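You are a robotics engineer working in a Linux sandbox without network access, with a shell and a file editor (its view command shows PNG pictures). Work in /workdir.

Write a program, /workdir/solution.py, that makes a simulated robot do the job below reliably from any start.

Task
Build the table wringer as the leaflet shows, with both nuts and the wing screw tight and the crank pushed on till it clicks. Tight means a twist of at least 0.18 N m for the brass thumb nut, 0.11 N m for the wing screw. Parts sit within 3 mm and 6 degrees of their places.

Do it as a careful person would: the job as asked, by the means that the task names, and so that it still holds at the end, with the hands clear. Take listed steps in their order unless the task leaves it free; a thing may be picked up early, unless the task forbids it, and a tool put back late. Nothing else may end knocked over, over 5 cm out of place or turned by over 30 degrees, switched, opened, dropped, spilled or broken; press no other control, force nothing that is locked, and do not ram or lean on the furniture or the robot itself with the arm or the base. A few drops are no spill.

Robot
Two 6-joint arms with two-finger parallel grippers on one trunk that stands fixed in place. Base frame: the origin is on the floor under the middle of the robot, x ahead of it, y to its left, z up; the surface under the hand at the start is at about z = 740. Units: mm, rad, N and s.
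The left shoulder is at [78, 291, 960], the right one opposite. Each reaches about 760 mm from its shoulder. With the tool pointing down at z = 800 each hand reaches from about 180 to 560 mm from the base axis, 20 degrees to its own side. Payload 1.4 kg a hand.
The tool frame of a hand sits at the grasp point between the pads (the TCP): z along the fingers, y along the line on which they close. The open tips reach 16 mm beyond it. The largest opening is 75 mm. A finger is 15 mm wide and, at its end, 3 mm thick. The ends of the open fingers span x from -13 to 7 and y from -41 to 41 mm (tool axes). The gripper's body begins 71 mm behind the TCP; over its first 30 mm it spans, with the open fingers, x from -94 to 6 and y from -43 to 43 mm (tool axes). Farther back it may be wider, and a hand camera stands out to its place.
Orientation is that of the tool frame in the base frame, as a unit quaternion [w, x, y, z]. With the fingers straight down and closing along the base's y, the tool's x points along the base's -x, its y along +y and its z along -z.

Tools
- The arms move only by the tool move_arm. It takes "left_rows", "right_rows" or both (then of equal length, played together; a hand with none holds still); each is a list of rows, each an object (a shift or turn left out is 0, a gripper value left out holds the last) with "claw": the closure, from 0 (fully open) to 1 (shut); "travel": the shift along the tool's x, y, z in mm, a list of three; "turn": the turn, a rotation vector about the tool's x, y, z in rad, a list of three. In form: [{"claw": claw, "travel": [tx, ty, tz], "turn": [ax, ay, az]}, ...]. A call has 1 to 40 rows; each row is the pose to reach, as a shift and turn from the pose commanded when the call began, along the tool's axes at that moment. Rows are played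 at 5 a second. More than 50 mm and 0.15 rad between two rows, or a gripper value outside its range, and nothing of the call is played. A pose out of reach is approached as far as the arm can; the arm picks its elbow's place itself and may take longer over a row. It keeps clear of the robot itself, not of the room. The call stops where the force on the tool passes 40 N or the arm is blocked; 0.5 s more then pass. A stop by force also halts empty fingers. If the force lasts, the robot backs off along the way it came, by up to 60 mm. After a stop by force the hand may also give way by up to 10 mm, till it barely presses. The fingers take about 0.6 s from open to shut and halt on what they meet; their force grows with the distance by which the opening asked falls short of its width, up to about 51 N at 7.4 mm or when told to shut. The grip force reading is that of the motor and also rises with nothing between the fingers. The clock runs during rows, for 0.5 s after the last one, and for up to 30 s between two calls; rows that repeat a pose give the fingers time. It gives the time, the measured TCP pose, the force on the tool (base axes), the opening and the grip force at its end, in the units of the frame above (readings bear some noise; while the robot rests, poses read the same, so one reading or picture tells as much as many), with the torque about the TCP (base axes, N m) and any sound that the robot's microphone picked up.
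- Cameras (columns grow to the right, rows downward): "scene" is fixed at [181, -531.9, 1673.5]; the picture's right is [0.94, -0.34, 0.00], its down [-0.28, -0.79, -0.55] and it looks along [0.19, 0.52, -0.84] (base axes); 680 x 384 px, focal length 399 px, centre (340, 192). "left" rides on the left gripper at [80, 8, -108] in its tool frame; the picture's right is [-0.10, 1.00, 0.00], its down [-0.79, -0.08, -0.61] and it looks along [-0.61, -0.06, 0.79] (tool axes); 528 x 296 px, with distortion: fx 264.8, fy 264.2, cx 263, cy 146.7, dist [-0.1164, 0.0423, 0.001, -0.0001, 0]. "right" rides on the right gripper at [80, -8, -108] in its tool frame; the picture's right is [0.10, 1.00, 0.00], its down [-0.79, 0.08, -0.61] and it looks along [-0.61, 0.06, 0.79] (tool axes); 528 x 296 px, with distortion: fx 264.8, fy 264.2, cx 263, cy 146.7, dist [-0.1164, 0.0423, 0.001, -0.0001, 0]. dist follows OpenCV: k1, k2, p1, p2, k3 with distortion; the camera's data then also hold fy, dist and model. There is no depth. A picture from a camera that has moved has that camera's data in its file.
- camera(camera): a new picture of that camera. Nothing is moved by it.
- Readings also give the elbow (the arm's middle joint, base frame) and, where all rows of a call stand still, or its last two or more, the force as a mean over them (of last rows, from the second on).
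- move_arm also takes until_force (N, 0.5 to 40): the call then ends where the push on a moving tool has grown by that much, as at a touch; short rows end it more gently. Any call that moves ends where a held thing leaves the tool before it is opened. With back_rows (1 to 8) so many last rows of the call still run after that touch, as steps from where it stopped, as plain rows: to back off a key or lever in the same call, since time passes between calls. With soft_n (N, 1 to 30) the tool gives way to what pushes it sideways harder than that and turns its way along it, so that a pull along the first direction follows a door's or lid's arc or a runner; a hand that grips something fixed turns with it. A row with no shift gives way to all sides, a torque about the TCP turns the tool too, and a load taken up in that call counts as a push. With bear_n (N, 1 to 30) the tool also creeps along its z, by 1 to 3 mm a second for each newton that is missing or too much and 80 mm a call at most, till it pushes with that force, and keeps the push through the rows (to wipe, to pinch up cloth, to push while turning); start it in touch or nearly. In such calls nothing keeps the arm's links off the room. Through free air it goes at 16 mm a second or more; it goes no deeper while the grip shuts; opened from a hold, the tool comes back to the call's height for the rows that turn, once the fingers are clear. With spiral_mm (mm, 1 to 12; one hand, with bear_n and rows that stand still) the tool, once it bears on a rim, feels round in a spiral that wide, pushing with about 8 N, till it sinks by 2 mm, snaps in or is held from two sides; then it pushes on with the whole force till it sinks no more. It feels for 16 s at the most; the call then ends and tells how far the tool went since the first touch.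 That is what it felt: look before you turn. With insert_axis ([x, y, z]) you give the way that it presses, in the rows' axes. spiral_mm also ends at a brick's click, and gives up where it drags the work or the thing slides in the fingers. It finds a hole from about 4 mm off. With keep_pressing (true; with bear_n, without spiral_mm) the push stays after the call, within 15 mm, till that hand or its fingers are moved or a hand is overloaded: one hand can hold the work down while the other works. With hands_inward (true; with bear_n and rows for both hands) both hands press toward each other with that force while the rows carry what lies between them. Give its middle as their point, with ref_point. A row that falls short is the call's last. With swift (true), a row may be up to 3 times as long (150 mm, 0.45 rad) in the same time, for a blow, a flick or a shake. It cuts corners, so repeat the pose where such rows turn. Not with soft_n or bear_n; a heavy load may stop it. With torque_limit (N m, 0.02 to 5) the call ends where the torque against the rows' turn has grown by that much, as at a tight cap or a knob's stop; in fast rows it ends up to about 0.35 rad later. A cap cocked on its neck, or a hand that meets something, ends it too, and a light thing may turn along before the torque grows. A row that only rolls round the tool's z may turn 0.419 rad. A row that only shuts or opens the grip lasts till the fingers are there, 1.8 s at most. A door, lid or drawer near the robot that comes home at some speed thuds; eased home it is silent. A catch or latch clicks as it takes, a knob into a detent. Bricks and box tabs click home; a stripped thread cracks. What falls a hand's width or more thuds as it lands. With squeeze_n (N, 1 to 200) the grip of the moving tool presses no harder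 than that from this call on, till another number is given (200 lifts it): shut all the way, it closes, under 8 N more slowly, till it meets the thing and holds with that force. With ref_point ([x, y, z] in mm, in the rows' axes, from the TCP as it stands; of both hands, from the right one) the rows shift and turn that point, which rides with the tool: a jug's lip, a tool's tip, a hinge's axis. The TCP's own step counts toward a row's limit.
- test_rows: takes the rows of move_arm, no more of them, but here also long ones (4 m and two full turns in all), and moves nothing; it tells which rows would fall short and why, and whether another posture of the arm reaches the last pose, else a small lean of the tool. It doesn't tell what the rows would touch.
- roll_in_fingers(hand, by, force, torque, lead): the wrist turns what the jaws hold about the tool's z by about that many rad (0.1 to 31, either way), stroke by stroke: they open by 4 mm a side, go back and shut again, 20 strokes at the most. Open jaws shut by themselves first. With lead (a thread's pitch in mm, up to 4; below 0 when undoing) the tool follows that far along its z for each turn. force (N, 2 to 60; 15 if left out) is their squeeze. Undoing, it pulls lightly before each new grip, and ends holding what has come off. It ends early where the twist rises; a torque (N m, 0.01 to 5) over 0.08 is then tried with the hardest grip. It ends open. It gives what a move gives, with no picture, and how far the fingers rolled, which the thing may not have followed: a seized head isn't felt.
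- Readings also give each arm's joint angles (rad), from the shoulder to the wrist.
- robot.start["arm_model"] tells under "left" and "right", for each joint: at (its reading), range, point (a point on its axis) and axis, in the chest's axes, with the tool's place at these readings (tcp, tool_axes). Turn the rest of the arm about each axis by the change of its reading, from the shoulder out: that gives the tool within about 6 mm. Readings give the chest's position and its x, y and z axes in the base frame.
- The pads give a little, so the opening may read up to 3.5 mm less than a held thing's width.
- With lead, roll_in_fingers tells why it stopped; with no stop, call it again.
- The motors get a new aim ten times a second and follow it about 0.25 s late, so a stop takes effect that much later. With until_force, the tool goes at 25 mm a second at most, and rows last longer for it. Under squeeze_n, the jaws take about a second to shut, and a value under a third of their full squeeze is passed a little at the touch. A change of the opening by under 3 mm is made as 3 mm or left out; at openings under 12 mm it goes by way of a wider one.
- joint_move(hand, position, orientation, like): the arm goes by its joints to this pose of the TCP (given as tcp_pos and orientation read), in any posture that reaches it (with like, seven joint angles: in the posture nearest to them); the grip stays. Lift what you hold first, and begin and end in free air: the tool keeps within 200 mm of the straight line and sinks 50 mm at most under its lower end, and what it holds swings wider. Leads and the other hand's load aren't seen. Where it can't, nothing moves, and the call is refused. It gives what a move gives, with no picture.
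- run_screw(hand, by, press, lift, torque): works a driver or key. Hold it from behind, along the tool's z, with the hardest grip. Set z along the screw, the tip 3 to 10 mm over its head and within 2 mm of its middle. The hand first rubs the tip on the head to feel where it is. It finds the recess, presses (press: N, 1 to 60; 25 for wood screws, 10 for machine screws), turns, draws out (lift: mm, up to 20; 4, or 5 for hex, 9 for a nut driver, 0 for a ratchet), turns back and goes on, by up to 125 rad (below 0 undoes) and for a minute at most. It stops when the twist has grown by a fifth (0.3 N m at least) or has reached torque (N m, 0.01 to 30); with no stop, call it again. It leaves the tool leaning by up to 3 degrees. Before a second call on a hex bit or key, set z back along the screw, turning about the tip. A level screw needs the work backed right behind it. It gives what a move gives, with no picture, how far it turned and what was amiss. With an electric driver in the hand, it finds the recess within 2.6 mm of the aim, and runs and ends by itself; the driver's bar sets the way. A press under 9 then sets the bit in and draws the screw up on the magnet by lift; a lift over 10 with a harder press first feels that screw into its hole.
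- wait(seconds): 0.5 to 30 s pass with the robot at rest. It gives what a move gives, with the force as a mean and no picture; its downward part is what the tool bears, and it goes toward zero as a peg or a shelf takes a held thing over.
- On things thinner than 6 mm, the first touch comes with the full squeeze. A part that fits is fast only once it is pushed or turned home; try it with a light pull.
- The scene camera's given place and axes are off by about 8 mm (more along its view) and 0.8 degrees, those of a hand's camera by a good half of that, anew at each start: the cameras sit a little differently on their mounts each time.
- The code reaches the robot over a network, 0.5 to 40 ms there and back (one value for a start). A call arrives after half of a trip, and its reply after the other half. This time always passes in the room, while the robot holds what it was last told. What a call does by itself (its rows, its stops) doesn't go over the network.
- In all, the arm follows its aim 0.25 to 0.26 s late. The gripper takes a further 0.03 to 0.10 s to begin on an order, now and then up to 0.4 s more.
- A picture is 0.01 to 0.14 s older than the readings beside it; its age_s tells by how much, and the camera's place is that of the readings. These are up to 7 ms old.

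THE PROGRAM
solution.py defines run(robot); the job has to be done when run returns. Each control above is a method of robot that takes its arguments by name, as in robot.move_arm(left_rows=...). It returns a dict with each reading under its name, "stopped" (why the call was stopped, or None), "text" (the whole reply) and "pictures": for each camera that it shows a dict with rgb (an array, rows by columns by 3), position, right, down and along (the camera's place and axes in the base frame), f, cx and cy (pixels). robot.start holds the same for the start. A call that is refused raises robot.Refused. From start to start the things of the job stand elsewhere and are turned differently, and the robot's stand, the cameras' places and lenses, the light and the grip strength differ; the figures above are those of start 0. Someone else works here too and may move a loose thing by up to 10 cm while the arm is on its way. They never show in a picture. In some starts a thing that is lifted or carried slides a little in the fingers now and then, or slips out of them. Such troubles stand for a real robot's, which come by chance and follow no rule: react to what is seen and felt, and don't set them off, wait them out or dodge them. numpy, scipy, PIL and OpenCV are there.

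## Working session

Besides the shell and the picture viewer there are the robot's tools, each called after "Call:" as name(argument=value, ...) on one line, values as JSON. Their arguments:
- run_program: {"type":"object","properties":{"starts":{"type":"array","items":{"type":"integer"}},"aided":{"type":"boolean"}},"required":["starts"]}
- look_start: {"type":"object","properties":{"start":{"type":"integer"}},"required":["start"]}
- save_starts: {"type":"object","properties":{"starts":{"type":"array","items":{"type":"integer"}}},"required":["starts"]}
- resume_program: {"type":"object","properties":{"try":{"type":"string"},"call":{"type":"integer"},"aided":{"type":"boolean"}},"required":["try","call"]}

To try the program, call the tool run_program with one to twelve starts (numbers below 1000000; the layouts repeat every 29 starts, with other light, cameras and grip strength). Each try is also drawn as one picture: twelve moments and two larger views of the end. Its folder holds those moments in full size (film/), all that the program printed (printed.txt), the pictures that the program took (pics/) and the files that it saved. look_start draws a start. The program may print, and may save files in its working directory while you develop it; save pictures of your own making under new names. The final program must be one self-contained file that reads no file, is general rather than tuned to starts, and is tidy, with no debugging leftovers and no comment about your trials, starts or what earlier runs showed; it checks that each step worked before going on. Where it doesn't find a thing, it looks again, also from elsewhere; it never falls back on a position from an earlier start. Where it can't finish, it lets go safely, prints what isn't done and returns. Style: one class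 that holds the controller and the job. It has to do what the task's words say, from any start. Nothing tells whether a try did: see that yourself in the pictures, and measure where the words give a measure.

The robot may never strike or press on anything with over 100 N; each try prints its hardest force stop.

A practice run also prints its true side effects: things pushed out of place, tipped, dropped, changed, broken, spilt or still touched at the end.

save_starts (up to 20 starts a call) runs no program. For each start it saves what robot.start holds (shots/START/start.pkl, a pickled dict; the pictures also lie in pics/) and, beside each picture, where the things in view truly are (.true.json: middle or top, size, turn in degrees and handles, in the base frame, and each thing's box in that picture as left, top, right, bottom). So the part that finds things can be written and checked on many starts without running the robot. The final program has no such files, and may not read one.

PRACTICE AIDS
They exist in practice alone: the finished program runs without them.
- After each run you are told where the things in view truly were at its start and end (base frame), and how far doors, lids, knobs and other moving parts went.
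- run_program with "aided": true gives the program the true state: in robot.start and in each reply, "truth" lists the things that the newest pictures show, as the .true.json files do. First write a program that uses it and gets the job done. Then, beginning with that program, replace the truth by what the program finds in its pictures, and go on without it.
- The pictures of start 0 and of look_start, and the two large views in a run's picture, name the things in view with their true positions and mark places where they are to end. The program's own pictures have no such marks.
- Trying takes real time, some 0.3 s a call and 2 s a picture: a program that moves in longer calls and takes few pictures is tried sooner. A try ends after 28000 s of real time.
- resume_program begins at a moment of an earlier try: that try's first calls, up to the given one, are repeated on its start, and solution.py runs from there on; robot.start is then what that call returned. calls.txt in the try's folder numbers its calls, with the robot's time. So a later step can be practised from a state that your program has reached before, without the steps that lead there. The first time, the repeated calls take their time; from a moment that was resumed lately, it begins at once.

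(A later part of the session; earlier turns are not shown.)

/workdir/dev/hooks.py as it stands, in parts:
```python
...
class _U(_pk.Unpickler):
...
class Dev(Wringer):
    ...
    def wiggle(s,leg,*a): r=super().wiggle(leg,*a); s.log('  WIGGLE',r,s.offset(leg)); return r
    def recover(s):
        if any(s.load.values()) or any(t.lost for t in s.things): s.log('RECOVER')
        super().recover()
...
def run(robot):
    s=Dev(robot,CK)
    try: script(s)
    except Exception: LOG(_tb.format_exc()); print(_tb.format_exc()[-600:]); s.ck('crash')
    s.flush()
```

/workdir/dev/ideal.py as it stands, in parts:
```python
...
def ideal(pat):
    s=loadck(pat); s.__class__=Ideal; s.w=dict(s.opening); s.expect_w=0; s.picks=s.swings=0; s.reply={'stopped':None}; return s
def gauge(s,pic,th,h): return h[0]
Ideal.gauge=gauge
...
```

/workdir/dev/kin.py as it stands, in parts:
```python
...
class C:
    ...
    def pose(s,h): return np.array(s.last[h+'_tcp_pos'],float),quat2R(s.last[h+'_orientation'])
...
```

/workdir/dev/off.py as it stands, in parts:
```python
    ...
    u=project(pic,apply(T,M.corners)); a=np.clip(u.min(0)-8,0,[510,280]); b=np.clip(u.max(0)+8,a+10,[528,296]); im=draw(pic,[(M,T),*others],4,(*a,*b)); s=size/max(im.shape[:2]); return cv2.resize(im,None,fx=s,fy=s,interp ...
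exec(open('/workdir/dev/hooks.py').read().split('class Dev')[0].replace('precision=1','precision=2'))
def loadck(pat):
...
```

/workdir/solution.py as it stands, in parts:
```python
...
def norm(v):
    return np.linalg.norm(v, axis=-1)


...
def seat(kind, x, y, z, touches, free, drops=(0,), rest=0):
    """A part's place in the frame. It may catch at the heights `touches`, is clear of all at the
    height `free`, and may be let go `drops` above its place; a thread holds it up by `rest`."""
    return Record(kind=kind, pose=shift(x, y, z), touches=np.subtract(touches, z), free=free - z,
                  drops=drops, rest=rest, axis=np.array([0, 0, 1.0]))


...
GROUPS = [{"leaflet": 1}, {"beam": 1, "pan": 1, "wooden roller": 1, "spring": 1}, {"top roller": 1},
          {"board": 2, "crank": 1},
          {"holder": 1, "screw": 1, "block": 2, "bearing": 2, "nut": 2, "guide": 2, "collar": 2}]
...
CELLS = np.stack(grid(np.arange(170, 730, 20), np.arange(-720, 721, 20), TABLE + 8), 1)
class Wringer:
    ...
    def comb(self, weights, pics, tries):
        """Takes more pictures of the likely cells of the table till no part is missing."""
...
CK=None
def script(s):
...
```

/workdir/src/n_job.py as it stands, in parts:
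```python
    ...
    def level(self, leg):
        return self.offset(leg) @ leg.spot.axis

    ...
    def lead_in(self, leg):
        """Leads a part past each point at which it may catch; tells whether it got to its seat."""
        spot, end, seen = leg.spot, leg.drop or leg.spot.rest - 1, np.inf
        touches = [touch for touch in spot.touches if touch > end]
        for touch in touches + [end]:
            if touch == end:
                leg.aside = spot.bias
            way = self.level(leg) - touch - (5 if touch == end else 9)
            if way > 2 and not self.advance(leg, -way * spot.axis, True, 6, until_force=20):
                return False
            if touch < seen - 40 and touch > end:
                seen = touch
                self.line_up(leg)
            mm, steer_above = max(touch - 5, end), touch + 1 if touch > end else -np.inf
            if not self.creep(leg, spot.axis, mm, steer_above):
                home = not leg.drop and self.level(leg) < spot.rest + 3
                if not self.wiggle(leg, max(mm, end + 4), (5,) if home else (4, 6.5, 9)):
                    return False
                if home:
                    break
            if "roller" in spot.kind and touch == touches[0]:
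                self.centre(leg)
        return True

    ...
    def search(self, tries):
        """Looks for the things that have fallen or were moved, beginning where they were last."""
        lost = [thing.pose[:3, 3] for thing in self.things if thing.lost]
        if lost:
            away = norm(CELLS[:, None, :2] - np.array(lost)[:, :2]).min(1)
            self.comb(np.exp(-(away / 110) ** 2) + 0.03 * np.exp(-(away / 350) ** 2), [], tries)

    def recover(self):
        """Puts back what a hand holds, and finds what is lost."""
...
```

```bash
cd /workdir; cat > dev/ed.py <<'E'
def sub(f,a,b,c=1):
    f='/workdir/'+f; s=open(f).read(); assert a in s,(f,a); open(f,'w').write(s.replace(a,b,c))
def cut(f,a,b,new):
    f='/workdir/'+f; s=open(f).read(); i=s.index(a); j=s.index(b,i) if b else len(s); open(f,'w').write(s[:i]+new+s[j:])
E
PYTHONPATH=dev python3 - <<'E'
from ed import *
cut('src/n_job.py','                home = not leg.drop','            if "roller" in spot.kind and touch','''                if not leg.drop and self.level(leg) < spot.rest + 3:
                    if spot.rest:
                        self.wiggle(leg, end, radii=(5,))
                    break
                if not self.wiggle(leg, max(mm, end + 2)):
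                    return False
''')
cut('src/n_job.py','        lost = [thing.pose[:3, 3]','    def recover','''        lost = [thing.pose[:3, 3] for thing in self.things if thing.lost]
        if any(map(self.missing, GROUPS[1:])):
            away = norm(CELLS[:, None, :2] - np.array(lost)[:, :2]).min(1) if lost else abs(CELLS[:, 1]) / 8
            self.comb(np.exp(-(away / 110) ** 2) + 0.03 * np.exp(-(away / 350) ** 2), [], tries)

''')
sub('dev/ideal.py',"s.reply={'stopped':None}; return s","s.reply={'stopped':None,'left_force':[0,0,0],'right_force':[0,0,0]}\n    for t in s.things: t.__dict__.setdefault('sits',bool(t.seat))\n    return s")
sub('dev/ideal.py',"return h[0]","return h[0]*th.seat.axis")
sub('dev/hooks.py','''    s=Dev(robot,CK)
''','''    ck=None
    for f in CK:
        if abs(_U(open(f,'rb')).load()['reply']['time']-robot.start['time'])<.06 and robot.start['time']>0: ck=f
    assert ck or robot.start['time']==0
    s=Dev(robot,ck)
''')
E
cat > mk.sh <<'E'
#!/bin/bash
# mk.sh script.py [checkpoints]
cd /workdir; cat src/[a-y]*.py > solution.py; echo >> solution.py; cat dev/hooks.py >> solution.py
S=$1; shift; echo -n "CK=[" >> solution.py; for c in "$@"; do echo -n "'$(ls /workdir/runs/$c*)'," >> solution.py; done; echo "]" >> solution.py
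cat $S >> solution.py; python3 -m py_compile solution.py && grep -n "^CK=" solution.py
E
export OMP_NUM_THREADS=1; cd dev; timeout 500 python3 ideal.py 0 023_start58/ck 2>&1 | tail -5; cd ..; echo 'def script(s): s.job()' > dev/s10.py; ./mk.sh dev/s10.py 025_start58/ck0763 025_start60/ck0763 025_start63/ck0809
```

```text
  tug board [ 605. -165.] [ 489. -134.]
973s cpu51 023_start58/ck done picks 3 30 swings 2 calls 570 [372. 133.] 54
2553:CK=['/workdir/runs/025_start58/ck0763_nut.pkl','/workdir/runs/025_start60/ck0763_nut.pkl','/workdir/runs/025_start63/ck0809_nut.pkl',]
```

Call:
resume_program(try="025_start58", call=763)

```text
start 58: the program ran to its end; ended at 1764 s after 212 calls; force stops 8, the hardest at 48 N; side effects: none; picture: runs/027_start58/film.png
truly, at the start (base frame, mm): wringer frame middle [526.0, 91.0, 849.0], turned 67.0 degrees; drip pan middle [339.0, 459.0, 750.0], turned -113.0 degrees; bronze bearing middle [317.0, 242.0, 751.0], turned -118.0 degrees; pressure block middle [446.0, -363.0, 753.0], turned 83.0 degrees; bronze bearing middle [497.0, 273.0, 751.0], turned -80.0 degrees; pressure block middle [262.0, -145.0, 753.0], turned -23.0 degrees; wooden roller middle [493.0, 433.0, 770.0], turned -11.0 degrees; top roller middle [575.0, 427.0, 770.0], turned 169.0 degrees; leaf spring middle [354.0, 53.0, 750.0], turned -90.0 degrees; top beam middle [294.0, 88.0, 750.0], turned -93.0 degrees; steel collar middle [292.0, -355.0, 746.0], turned 101.0 degrees; feed board middle [471.0, -166.0, 746.0], turned -87.0 degrees; cloth guide middle [267.0, -210.0, 751.0], turned 142.0 degrees; steel collar middle [532.0, -188.0, 746.0], turned -20.0 degrees; feed board middle [597.0, -189.0, 746.0], turned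 -85.0 degrees; cloth guide middle [489.0, -281.0, 751.0], turned 111.0 degrees
truly, at the end (base frame, mm): wringer frame middle [332.0, 109.0, 849.0], turned 50.0 degrees; drip pan middle [337.0, 115.0, 764.0], turned -130.0 degrees; wooden roller middle [340.0, 121.0, 820.0], turned 140.0 degrees; top beam middle [335.0, 112.0, 926.0], turned -130.0 degrees; feed board middle [291.0, 150.0, 834.0], turned -130.0 degrees; cloth guide middle [267.0, -210.0, 751.0], turned 142.0 degrees; steel collar middle [258.0, 47.0, 938.0], turned 31.0 degrees; feed board middle [409.0, -240.0, 784.0], turned 175.0 degrees; cloth guide middle [489.0, -281.0, 751.0], turned 111.0 degrees; brass thumb nut middle [412.0, 179.0, 952.0], turned -79.0 degrees; brass thumb nut middle [258.0, 47.0, 952.0], turned -100.0 degrees; wing screw middle [335.0, 112.0, 937.0], turned -149.0 degrees; crank middle [322.0, -284.0, 752.0], turned 2.0 degrees; screw stand middle [405.0, -255.0, 759.0], turned -97.0 degrees; leaflet middle [784.0, 7.0, 873.0], turned -92.0 degrees; roller rest middle [536.0, 435.0, 747.0], turned -101.0 degrees
Setback: the grip on the board missed.
Setback: the board is not where it was.
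Setback: the board is not where it was.
Setback: the board is not where it was.
Setback: the board is not where it was.
e 2428, in persist
    return action(*arguments)
  File "solution.py", line 2534, in install
    try: super().install(sp)
         ~~~~~~~~~~~~~~~^^^^
  File "solution.py", line 2397, in install
    leg = self.bring(thing, self.seating(spot))
  File "solution.py", line 2143, in bring
    self.pick(thing, leg)
    ~~~~~~~~~^^^^^^^^^^^^
  File "solution.py", line 1820, in pick
    self.find_again(thing, hand)
    ~~~~~~~~~~~~~~~^^^^^^^^^^^^^
  File "solution.py", line 1870, in find_again
    raise Setback(f"the {thing.kind} is not where it was")
<run_path>.Setback: the board is not where it was
```

```bash
cd /workdir; ls; ls runs | tail -20; wc -l src/*.py; cd runs/027_start58; ls | head -50; grep -v -e "meas .* frame" -e "appr calls" -e "end of stroke" -e "meas .* beam" log.txt | cut -c1-170 | head -250
```

```text
__pycache__
dev
k0.py
lay.py
mk.sh
pics
runs
shots
solution.py
src
start0
tmp
tools_up.py
023_start58
023_start59
023_start60
023_start61
023_start62
023_start63
023_start64
023_start65
023_start66
023_start67
023_start68
023_start69
024_start58
025_start58
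025_start59
025_start60
025_start63
026_start58
026_start59
027_start58
    28 src/a_head.py
    94 src/b_geometry.py
   125 src/c_arm.py
   125 src/d_shapes.py
   106 src/e_parts.py
   328 src/f_picture.py
   135 src/fz_grips.py
   122 src/g_filter.py
   150 src/h_find.py
   214 src/i_motion.py
   188 src/j_plan.py
   180 src/k_survey.py
   133 src/l_hands.py
   205 src/m_walk.py
   299 src/n_job.py
  2432 total
calls.txt
ck0878_screw.pkl
ck0922_board.pkl
ck0975_crash.pkl
film
film.png
log.txt
ov
pics
printed.txt
solution.py
763 1364s INSTALL screw [  0.   0. 162.]
763 1364s PLAN screw right cost 6.1 tilt -50 lean 0 at [ 0.   2.3 53.4] [ 518.6 -364.   747.8] -> [330.1 126.2 902. ] cpu 0.4
767 1374s   meas 767 screw share 0.91 n 135 sur 4  [-1.3 -1.4  2.3] [-0.1  0.6 -3.9]
773 1382s   load 773 screw share 0.81 n 101 w 49.4 [ 0.9  0.1 -0.2] [-0.4 -0.3 -0. ]
775 1387s   load 775 screw share 0.81 n 100 w 49.4 [ 1.1 -0.1  0.4] [-0.9 -0.8  0.6]
780 1392s   creep to 26.1 True 1.6,-4.1,38.7 -1.6,-1.6,32.8 -0.1,0.8,32.3 -0.3,0.1,30.1 0.4,-0.1,29.1 -0.3,0.6,25.2 F [5.8, 1.8, 0.9]
784 1396s   creep to 11.0 True 0.3,0.2,18.3 -0.1,0.4,15.1 -0.5,0.2,13.1 0.1,-0.4,10.8 F [-1.0, -1.6, 2.5]
787 1399s   GAUGE 787 screw [ 1.  -0.4 10.1] 0.68/98 0.60/101 0.57/105 [ -0.9   1.2 159.1]
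791 1410s   GAUGE 791 screw [-1.6  0.3 12. ] 0.66/111 [  0.3  -0.2 158.8]
817 1472s   GAUGE 817 screw [-1.   0.   7.7] 0.65/124 [   1.     0.1 -165.3]
846 1537s   GAUGE 846 screw [-0.7  0.4  5.2] 0.82/139 [ -0.2  -1.3 120.7]
872 1603s   > move_arm | stops so far: 8, the hardest at 48 N stopped in row 5 (left hand): the torque grew by the amount asked; the commanded pose is now the measured on
878 1610s CK screw cpu 3
878 1610s INSTALL board [ 0.  57.6 86. ]
878 1610s PLAN board right cost 3.1 tilt 0 lean 0 at [ 0.  0. 11.] [ 474.6 -149.2  740. ] -> [ 402.2 -259.7  777.5] cpu 0.8
878 1610s PLAN board right cost 4.8 tilt 30 lean -25 at [17.5 -1.8  2.1] [ 402.2 -259.7  777.5] -> [284.9 162.  826. ] cpu 0.8
883 1622s   meas 883 board share 0.99 n 141 sur 2  [ 1.  -0.8 -1.3] [0.1 0.1 0.2]
888 1628s   load 888 board share 0.91 n 125 w 49.1 [-0.4 -0.   0.4] [ 0.1  0.3 -0.3]
890 1630s   load 890 board share 0.85 n 128 w 49.1 [-0.5  0.   0.6] [ 0.1  0.2 -0.3]
895 1636s   meas 895 board share 0.99 n 144 sur 0  [ 0.5 -0.   0.1] [-0.   0.  -0.1]
895 1636s PLAN board right cost 4.3 tilt 30 lean -25 at [17.5 -1.8  2.1] [ 402.2 -259.3  777.5] -> [284.9 162.  826. ] cpu 0.3
898 1640s   meas 898 board share 1.00 n 141 sur 1  [-0.8 -0.4 -0.3] [-0.   0.1  0. ]
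903 1647s   load 903 board share 0.87 n 119 w 49.1 [0.2 0.1 0.5] [-0.1  0.  -0.1]
903 1647s   route cpu 2.8 rows None
903 1647s   route cpu 1.3 rows 27
906 1658s   load 906 board share 0.92 n 118 w 49.1 [0.7 0.  0.2] [-0.2  0.   0. ]
914 1666s   creep to 6.0 True -1.1,0.7,23.9 -0.3,-0.2,14.6 -0.1,0.2,12.9 0.1,-0.6,10.5 0.1,-1.3,8.6 0.6,-1.0,5.3 F [-1.5, -2.4, 1.8]
919 1671s   creep to -1.0 True 0.6,-1.0,5.3 0.4,-0.6,4.1 0.5,-0.1,1.8 0.8,-1.2,0.7 0.7,-1.2,0.2 0.8,-0.9,-0.2 F [-3.5, -8.7, 6.5]
922 1674s   GAUGE 922 board [0.1 2.2 1.2] 0.93/139 [-0.  -0.6  0.3]
922 1674s CK board cpu 11
922 1674s INSTALL board [  0.  -57.6  86. ]
924 1682s   meas 924 board share 1.00 n 139 sur 4  [ 3.1 -0.2 -1.4] [ 0.1 -0.1  0.1]
931 1694s   meas 931 board share 1.00 n 167 sur 0  [ 0.5  0.5 -0.2] [-0.1 -0.   0. ]
931 1694s PLAN board right cost 3.1 tilt 0 lean 0 at [ 0.  0. 11.] [484.2 -92.5 740. ] -> [ 411.6 -268.5  777.5] cpu 0.8
931 1694s PLAN board right cost 4.5 tilt 15 lean 32 at [-13.7   2.6   1.9] [ 411.6 -268.5  777.5] -> [375.4  90.5 826. ] cpu 0.8
934 1701s   meas 934 board share 1.00 n 136 sur 2  [ 0.4 -0.9 -1.1] [0.1 0.  0.4]
940 1710s   load 940 board share 0.96 n 121 w 49.1 [0.3 0.1 0.4] [-0.1  0.1  0. ]
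942 1714s   load 942 board share 0.97 n 122 w 49.1 [0.5 0.1 0.5] [-0.1 -0.   0. ]
947 1720s   meas 947 board share 1.00 n 141 sur 1  [-0.8 -0.8  0.4] [0.  0.1 0.1]
947 1720s PLAN board right cost 4.0 tilt 15 lean 32 at [-13.7   2.6   1.9] [ 411.9 -267.8  777.5] -> [375.4  90.5 826. ] cpu 0.3
950 1723s   meas 950 board share 0.96 n 199 sur 2  [-0.1  1.1 -0.7] [ 0.1 -0.   0.1]
956 1732s SETBACK the grip on the board missed
956 1732s INSTALL board [  0.  -57.6  86. ]
956 1732s PLAN board right cost 3.9 tilt 15 lean 32 at [-13.7   2.6   1.9] [ 412.  -268.6  777.5] -> [375.4  90.5 826. ] cpu 0.2
958 1734s   meas 958 board share 0.28 n 194 sur 21 BAD [ -5.2 -27.6   0.1] [-0.   0.   6.6]
958 1734s   meas 958 board share 0.31 n 196 sur 1 BAD [ 1.7  5.7 -0.2] [0.  0.  3.2]
958 1734s SETBACK the board is not where it was
958 1734s RECOVER
960 1739s   meas 960 board share 0.67 n 81 sur 0 BAD [ 0.4  0.7 -0.1] [-0.   0.  -0.9]
960 1739s INSTALL board [  0.  -57.6  86. ]
960 1739s PLAN board right cost 3.1 tilt 10 lean 0 at [-40.1   0.   11. ] [ 491.6 -140.   740. ] -> [ 411.5 -268.5  777.5] cpu 0.8
960 1739s PLAN board right cost 4.4 tilt 15 lean 32 at [-13.7   2.6   1.9] [ 411.5 -268.5  777.5] -> [375.4  90.5 826. ] cpu 0.8
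963 1745s   meas 963 board share 0.03 n 193 sur 0 BAD [-0.4 -0.2 -0. ] [-0.   0.   0.8]
963 1745s   meas 963 board share 0.03 n 193 sur 0 BAD [0.3 1.3 0.1] [ 0.  -0.  -0.8]
963 1745s SETBACK the board is not where it was
963 1745s RECOVER
965 1748s   meas 965 board share 0.31 n 139 sur 0 BAD [ 2.5 -0.6 -0.4] [ 0.  -0.1  0.9]
965 1748s INSTALL board [  0.  -57.6  86. ]
965 1748s PLAN board right cost 3.1 tilt 10 lean 0 at [-40.1   0.   11. ] [ 548.2 -263.9  740. ] -> [ 411.5 -268.5  777.5] cpu 0.8
965 1748s PLAN board right cost 4.4 tilt 15 lean 32 at [-13.7   2.6   1.9] [ 411.5 -268.5  777.5] -> [375.4  90.5 826. ] cpu 0.8
968 1752s   meas 968 board share 0.06 n 187 sur 4 BAD [  0.1 -10.3   0.1] [-0.   0.  -4.9]
968 1752s   meas 968 board share 0.13 n 185 sur 1 BAD [-2.4 -4.7 -0. ] [-0.   0.  -2.8]
968 1752s SETBACK the board is not where it was
968 1752s RECOVER
972 1759s   meas 972 board share 0.45 n 207 sur 0 BAD [ 0.5 -0.1  0.3] [-0.  -0.1  0.1]
972 1759s INSTALL board [  0.  -57.6  86. ]
972 1759s PLAN board right cost 3.1 tilt 10 lean 0 at [-40.1   0.   11. ] [ 524. -160.  740.] -> [ 411.5 -268.5  777.5] cpu 0.8
972 1759s PLAN board right cost 4.4 tilt 15 lean 32 at [-13.7   2.6   1.9] [ 411.5 -268.5  777.5] -> [375.4  90.5 826. ] cpu 0.8
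975 1764s   meas 975 board share 0.08 n 194 sur 6 BAD [ -1.2 -13.1   0.1] [-0.  -0.   6.1]
975 1764s   meas 975 board share 0.06 n 194 sur 3 BAD [-2.1 -8.7 -0. ] [-0.   0.   4.7]
975 1764s SETBACK the board is not where it was
Traceback (most recent call last):
  File "solution.py", line 2550, in run
    try: script(s)
         ~~~~~~^^^
  File "solution.py", line 2554, in script
    def script(s): s.job()
                   ~~~~~^^
  File "solution.py", line 2541, in job
    for sp in L[n-getattr(s,'redo',0):upto]: s.persist(s.install,sp)
                                             ~~~~~~~~~^^^^^^^^^^^^^^
  File "solution.py", line 2428, in persist
    return action(*arguments)
  File "solution.py", line 2534, in install
    try: super().install(sp)
         ~~~~~~~~~~~~~~~^^^^
  File "solution.py", line 2397, in install
    leg = self.bring(thing, self.seating(spot))
  File "solution.py", line 2143, in bring
    self.pick(thing, leg)
    ~~~~~~~~~^^^^^^^^^^^^
  File "solution.py", line 1820, in pick
    self.find_again(thing, hand)
    ~~~~~~~~~~~~~~~^^^^^^^^^^^^^
  File "solution.py", line 1870, in find_again
    raise Setback(f"the {thing.kind} is not where it was")
<run_path>.Setback: the board is not where it was

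975 1764s CK crash cpu 24
```

```bash
cd /workdir; cat src/n_job.py
```

```text
    # -- putting parts in -----------------------------------------------------------------------

    def bring(self, thing, goal):
        """Picks a thing up with a grip that suits its goal, if need be by way of other places."""
        for _ in range(8):
            if np.isinf(self.pick_cost(thing)):
                self.tug(thing)
                continue
            leg = self.plan(thing, goal)[0]
            self.pick(thing, leg)
            if leg.end is goal:
                return leg
            self.set_down(thing, leg.end, leg.end.poses[leg.last])
        raise Setback(f"the {thing.kind} does not get nearer to its place")

    def seat_tool(self, leg, mm):
        """The tool's pose that holds a leg's part at a distance from its seat."""
        return (self.frame.pose @ shift(mm * leg.spot.axis + leg.aside) @ leg.spot.pose @ leg.turn
                @ inv(leg.thing.held))

    def offset(self, leg):
        """The way from the seat to the held part, in the frame's axes."""
        return (inv(self.frame.pose) @ self.tool(leg.hand) @ leg.thing.held - leg.spot.pose)[:3, 3]

    def level(self, leg):
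        return self.offset(leg) @ leg.spot.axis

    def advance(self, leg, way, steer=False, step=4, **options):
        """Shifts a part along the frame's axes; the order keeps its lead on the lagging arm.

        Steering also makes up for what the part is off the line into its seat."""
        hand, tool, held = leg.hand, self.tool(leg.hand), leg.thing.held
        here, there = self.aim(hand, np.array([tool, shift(self.frame.pose[:3, :3] @ way) @ tool]))
        order = there @ inv(here) @ self.order[hand]
        if steer:
            part, goal = tool @ held, self.seat_tool(leg, self.level(leg)) @ held
            turn = spin("z", 0.6 * yaw_of(goal @ inv(part)) * (leg.thing.model.radius > 70))
            order = shift(0.8 * (goal - part)[:3, 3]) @ about(part[:3, 3], turn) @ order
        return self.play(hand, self.line(self.order[hand], [order], step), hold=1, **options)

    def creep(self, leg, axis, mm, steer_above=np.inf):
        """Leads a part down an axis in small steps, to a level; tells whether it got there."""
        levels = [self.offset(leg) @ axis]
        while levels[-1] > mm + 1:
            self.advance(leg, -min(2.5, levels[-1] - mm + 0.5) * axis, levels[-1] > steer_above)
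            levels.append(self.offset(leg) @ axis)
            push = self.reply[leg.hand + "_force"] @ self.frame.pose[:3, :3] @ axis
            if levels[-1] > mm + 1 and (push > 16 or (len(levels) > 2 and levels[-3] - levels[-1] < 1.5)):
                return False
        return True

    def wiggle(self, leg, mm, radii=(4, 6.5, 9)):
        """Moves a part that has caught round in circles; tells whether it then got down to a level."""
        hand, axis = leg.hand, leg.spot.axis
        turns = np.arange(13) * 30 * DEG
        circle = np.c_[np.cos(turns), np.sin(turns)] @ np.eye(3)[axis == 0] @ self.frame.pose[:3, :3].T
        for radius in radii:
            level = self.level(leg)
            start = shift(self.frame.pose[:3, :3] @ axis) @ self.order[hand]
            self.play(hand, self.line(self.order[hand], [*shift(radius * circle) @ start, start], 5), hold=1)
            if self.level(leg) < level - 2 and self.creep(leg, axis, mm):
                return True
        return self.level(leg) < mm + 1

    def centre(self, leg):
        """Finds the middle of a roller's play between the cheeks by feel; its ends are out of sight."""
        along, ends = np.array([1.0, 0, 0]), []
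        self.advance(leg, np.array([0, 0, -10]))
        for side, mm in ((1, 7), (-1, 19)):
            self.advance(leg, side * mm * along)
            self.creep(leg, -side * along, -18)
            ends.append(self.offset(leg)[0])
        tool, thing = self.tool(leg.hand), leg.thing
        if ends[0] - ends[1] < 22:
            thing.held = thing.gripped = (inv(tool) @ shift(-np.mean(ends) * self.frame.pose[:3, 0])
                                          @ tool @ thing.held)
        self.advance(leg, 12 * along)

    def line_up(self, leg):
        """Looks at the part and the frame together."""
        pic = self.look(leg.hand)
        self.anchor(pic)
        self.check_load(leg.hand, pic)
        slid = untwist(leg.thing.held @ leg.thing.grip)
        if norm(slid[:3]) + 40 * norm(slid[3:]) > 6 and not self.feasible(
                leg.hand, np.array([self.seat_tool(leg, mm) for mm in (self.level(leg), leg.drop)]), 0.02):
            raise Setback(f"the {leg.thing.kind} has slid in the fingers")

    def lead_in(self, leg):
        """Leads a part past each point at which it may catch; tells whether it got to its seat."""
        spot, end, seen = leg.spot, leg.drop or leg.spot.rest - 1, np.inf
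        touches = [touch for touch in spot.touches if touch > end]
        for touch in touches + [end]:
            if touch == end:
                leg.aside = spot.bias
            way = self.level(leg) - touch - (5 if touch == end else 9)
            if way > 2 and not self.advance(leg, -way * spot.axis, True, 6, until_force=20):
                return False
            if touch < seen - 40 and touch > end:
                seen = touch
                self.line_up(leg)
            mm, steer_above = max(touch - 5, end), touch + 1 if touch > end else -np.inf
            if not self.creep(leg, spot.axis, mm, steer_above):
                if not leg.drop and self.level(leg) < spot.rest + 3:
                    if spot.rest:
                        self.wiggle(leg, end, radii=(5,))
                    break
                if not self.wiggle(leg, max(mm, end + 2)):
                    return False
            if "roller" in spot.kind and touch == touches[0]:
                self.centre(leg)
        return True

    def insert(self, thing, leg, spot):
        """Brings a part into its seat, trying a little aside where it catches, and lets go of it."""
        leg.thing, leg.spot, leg.aside = thing, spot, np.zeros(3)
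        leg.turn = inv(leg.end.pose) @ leg.end.ends[leg.last]
        leg.drop = norm((leg.end.poses - leg.end.ends)[leg.last][:3, 3])
        self.travel(leg.hand, self.seat_tool(leg, spot.free))
        self.settle(leg.hand)
        try:
            if spot.free > spot.touches[0] + 25:
                self.line_up(leg)
            for aside in ASIDES:
                leg.aside = (2.5 if "roller" in spot.kind else 1) * np.dot(aside, np.eye(3)[spot.axis == 0])
                if self.lead_in(leg):
                    pose = self.seat_tool(leg, spot.rest) @ thing.held
                    self.let_go(leg.hand, pose, leg.end.slack)
                    return self.attach(thing, spot, pose)
                self.move(leg.hand, self.seat_tool(leg, spot.touches[0] + 14), 6, hold=1)
            raise Setback(f"the {thing.kind} does not go in")
        except Setback:
            if thing.hand:
                self.advance(leg, (spot.free - self.level(leg)) * spot.axis, step=8)
            raise

    def gauge(self, pic, thing, heights):
        """The way from a part's seat to the part, trying some heights; None if it does not show."""
        self.anchor(pic)
        back, others = inv(self.eye(pic)), self.occluders(pic, thing)
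        axis = self.frame.pose[:3, :3] @ thing.seat.axis
        turns = np.arange(-45, 45, 5) * DEG if thing.kind == "screw" else 0
        x, y, z, turn = grid((-1.5, 0, 1.5), (-1.5, 0, 1.5), np.arange(-4, 4.1), turns)
        spread, best = np.diag([1.0] * 3 + [(1 / thing.model.radius) ** 2] * 3) + thing.model.slack, (0.6, None)
        for k, height in enumerate(heights):
            T = back @ shift((height - self.height(thing)) * axis) @ thing.pose
            fit = seek(pic, thing.model, T, shift(x, y, z) @ spin("z", turn), spread, others)
            if fit.count >= 12:
                best = max(best, (fit.share - 0.1 * (k > 0), fit), key=lambda b: b[0])
            if best[0] > 0.75:
                break
        if best[1] is None:
            return None
        pose = inv(back) @ best[1].T
        offset = (inv(self.frame.pose) @ pose - thing.seat.pose)[:3, 3]
        thing.pose = (shift((offset @ thing.seat.axis - self.height(thing)) * axis) @ thing.pose
                      @ spin("z", yaw_of(inv(thing.pose) @ pose) * (thing.kind == "screw")))
        return offset

    def inspect(self, thing, hand):
        """Tells whether a part sits in its place; a doubt is settled by views from elsewhere."""
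        spot, verdicts = thing.seat, []
        heights = np.r_[spot.rest, np.arange(spot.rest + 8, spot.touches[0] + 4, 8)]
        points = apply(thing.pose, thing.model.points)
        for view in range(4):
            if view:
                hand, tool = self.viewpoint(points, np.ones(len(points)))
                self.travel(hand, tool, 5)
            offset = self.gauge(self.look(hand), thing, heights)
            if offset is not None:
                verdicts.append(offset @ spot.axis < spot.rest + 6 and (
                    thing.kind != "pan" or norm(offset[:2]) < 2.4))
                if verdicts[-1] or len(verdicts) > 1:
                    return verdicts[-1]
        if verdicts:
            return False
        thing.lost = True
        self.search(4)
        thing.lost = False
        return bool(thing.seat)

    def turning(self, thing, spot):
        """The hand, the grip and the range of angles with which a nut or screw is best turned."""
        thread, choices = THREADS[thing.kind], []
        angles = np.arange(144) * 5 * DEG
        for hand, tilt in product(HANDS, (0, 10, 20, 30)):
            grip = grips([(0, 0, thread.height)], (0,), (tilt,), 0, (thread.depth,)).poses[0]
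            tools = self.frame.pose @ spot.pose @ spin("z", angles[:72]) @ grip
            good = self.reach(hand, np.stack([tools, shift(0, 0, spot.rest) @ tools])).min(0) > 0.07
            if good.any():
                good[good] = self.clearance(hand, tools[good], thread.opening, [thing], alone=True) > 4
                runs = np.flatnonzero(np.r_[True, ~np.tile(good, 2), True]) - 1
                k = np.diff(runs).argmax()
                low, high = angles[runs[k] + 1], angles[runs[k + 1] - 1]
                arc = min(high - low, np.pi)
                arc -= (arc + 1e-6) % thread.sector - 1e-6
                choices.append(Record(hand=hand, grip=grip, arc=arc, low=(low + high - arc) / 2,
                                      merit=arc / DEG - tilt))
        best = max(choices, key=lambda choice: choice.merit, default=None)
        return best if best and best.arc > 85 * DEG else None

    def tighten(self, thing, spot):
        """Turns a nut or screw down, stroke by stroke, till it resists with the twist asked for."""
        thread, way = THREADS[thing.kind], self.turning(thing, spot)
        if way is None:
            raise Setback(f"no hand can turn the {thing.kind}")
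        hand, high = way.hand, way.low + way.arc + 0.05

        def tools(angles):
            at = shift(thing.pose[:3, 3]) @ spin("z", yaw_of(self.frame.pose) + angles)
            return at @ way.grip

        def arc(a, b, step):
            return self.aim(hand, tools(np.linspace(a, b, int(abs(b - a) / step) + 2)[1:]))

        def first_angle():
            return high - (high - yaw_of(inv(self.frame.pose) @ thing.pose)) % thread.sector

        lifts = np.array([35, 25, 15, 8])
        lift = lifts[np.argmax(self.reach(hand, self.backed(tools(high), lifts[:, None])) > 0.03)]
        self.travel(hand, self.backed(tools(high), lift), thread.opening)
        self.settle(hand)
        self.gauge(self.look(hand), thing, [self.height(thing)])
        self.approach(hand, tools(high), 2, 1, 8)
        angle, friction = high, []
        for stroke in range(int((self.height(thing) + 6) / PITCH * 2 * np.pi / way.arc)):
            if stroke % 5 == 4:
                self.gauge(self.look(hand), thing, [self.height(thing)])
            start = first_angle()
            self.play(hand, arc(angle, start, 0.26), hold=1, swift=True)
            self.set_fingers(hand, 0, squeeze_n=30)
            step = 0.13 if self.height(thing) > 2 else 0.08
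            free = self.play(hand, arc(start, way.low, step), hold=0, torque_limit=0.15)
            angle = way.low
            if free:
                friction.append(self.reply[hand + "_torque"][2])
            else:
                angle = yaw_of(self.tool(hand) @ inv(tools(angle))) + angle
                angle = way.low + wrap(angle - way.low - way.arc / 2) + way.arc / 2
            enough, twists = np.clip(np.median(friction + [0.1]), 0.05, 0.2) + thread.twist, [0]
            while min(twists[-2:]) < enough and angle > way.low - 0.1 and not free:
                angle -= 0.05
                self.move(hand, tools(angle), hold=1)
                twists.append(self.reply[hand + "_torque"][2])
            self.set_fingers(hand, thread.opening, squeeze_n=200)
            sunk = min(PITCH * (start - angle) / 2 / np.pi, max(self.height(thing), 0))
            thing.pose = shift(0, 0, -sunk) @ thing.pose @ spin("z", angle - start)
            if min(twists[-2:]) >= enough:
                self.move(hand, self.backed(tools(angle), lift), 8)
                return
        self.move(hand, self.backed(tools(angle), lift), 8)
        raise Setback(f"the {thing.kind} does not get tight")

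    def height(self, thing):
        """How far a part in the frame is known to be from its seat."""
        return apply(inv(self.frame.pose), thing.pose[:3, 3]) @ thing.seat.axis - (
            thing.seat.pose[:3, 3] @ thing.seat.axis)

    def install(self, spot):
        """Brings one part to its seat, and sees to it that it sits there."""
        thing = next((thing for thing in self.things if thing.seat is spot), None)
        if thing is None or not (thing.sits or np.isinf(self.pick_cost(thing))):
            thing = thing or min((t for t in self.all_of(spot.kind) if not t.seat), key=self.pick_cost)
            leg = self.bring(thing, self.seating(spot))
            self.insert(thing, leg, spot)
            thing.sits = self.inspect(thing, leg.hand)
            if not thing.sits:
                raise Setback(f"the {thing.kind} does not sit in its place")
        if spot.kind in THREADS:
            self.tighten(thing, spot)

    # -- the job --------------------------------------------------------------------------------

    def search(self, tries):
        """Looks for the things that have fallen or were moved, beginning where they were last."""
        lost = [thing.pose[:3, 3] for thing in self.things if thing.lost]
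        if any(map(self.missing, GROUPS[1:])):
            away = norm(CELLS[:, None, :2] - np.array(lost)[:, :2]).min(1) if lost else abs(CELLS[:, 1]) / 8
            self.comb(np.exp(-(away / 110) ** 2) + 0.03 * np.exp(-(away / 350) ** 2), [], tries)

    def recover(self):
        """Puts back what a hand holds, and finds what is lost."""
        for thing in filter(None, self.load.values()):
            self.put_back(thing)
        self.search(12)
        lacking = [kind for group in GROUPS[1:] for kind in self.missing(group)]
        if lacking:
            raise Setback("not found: " + ", ".join(lacking))

    def persist(self, action, *arguments, tries=5):
        """Does a step; after a setback it puts things in order and begins the step anew."""
        for attempt in range(1, tries + 1):
            try:
                self.recover()
                return action(*arguments)
            except Setback as setback:
                print(f"Setback: {setback}.")
                if attempt == tries:
                    raise
```

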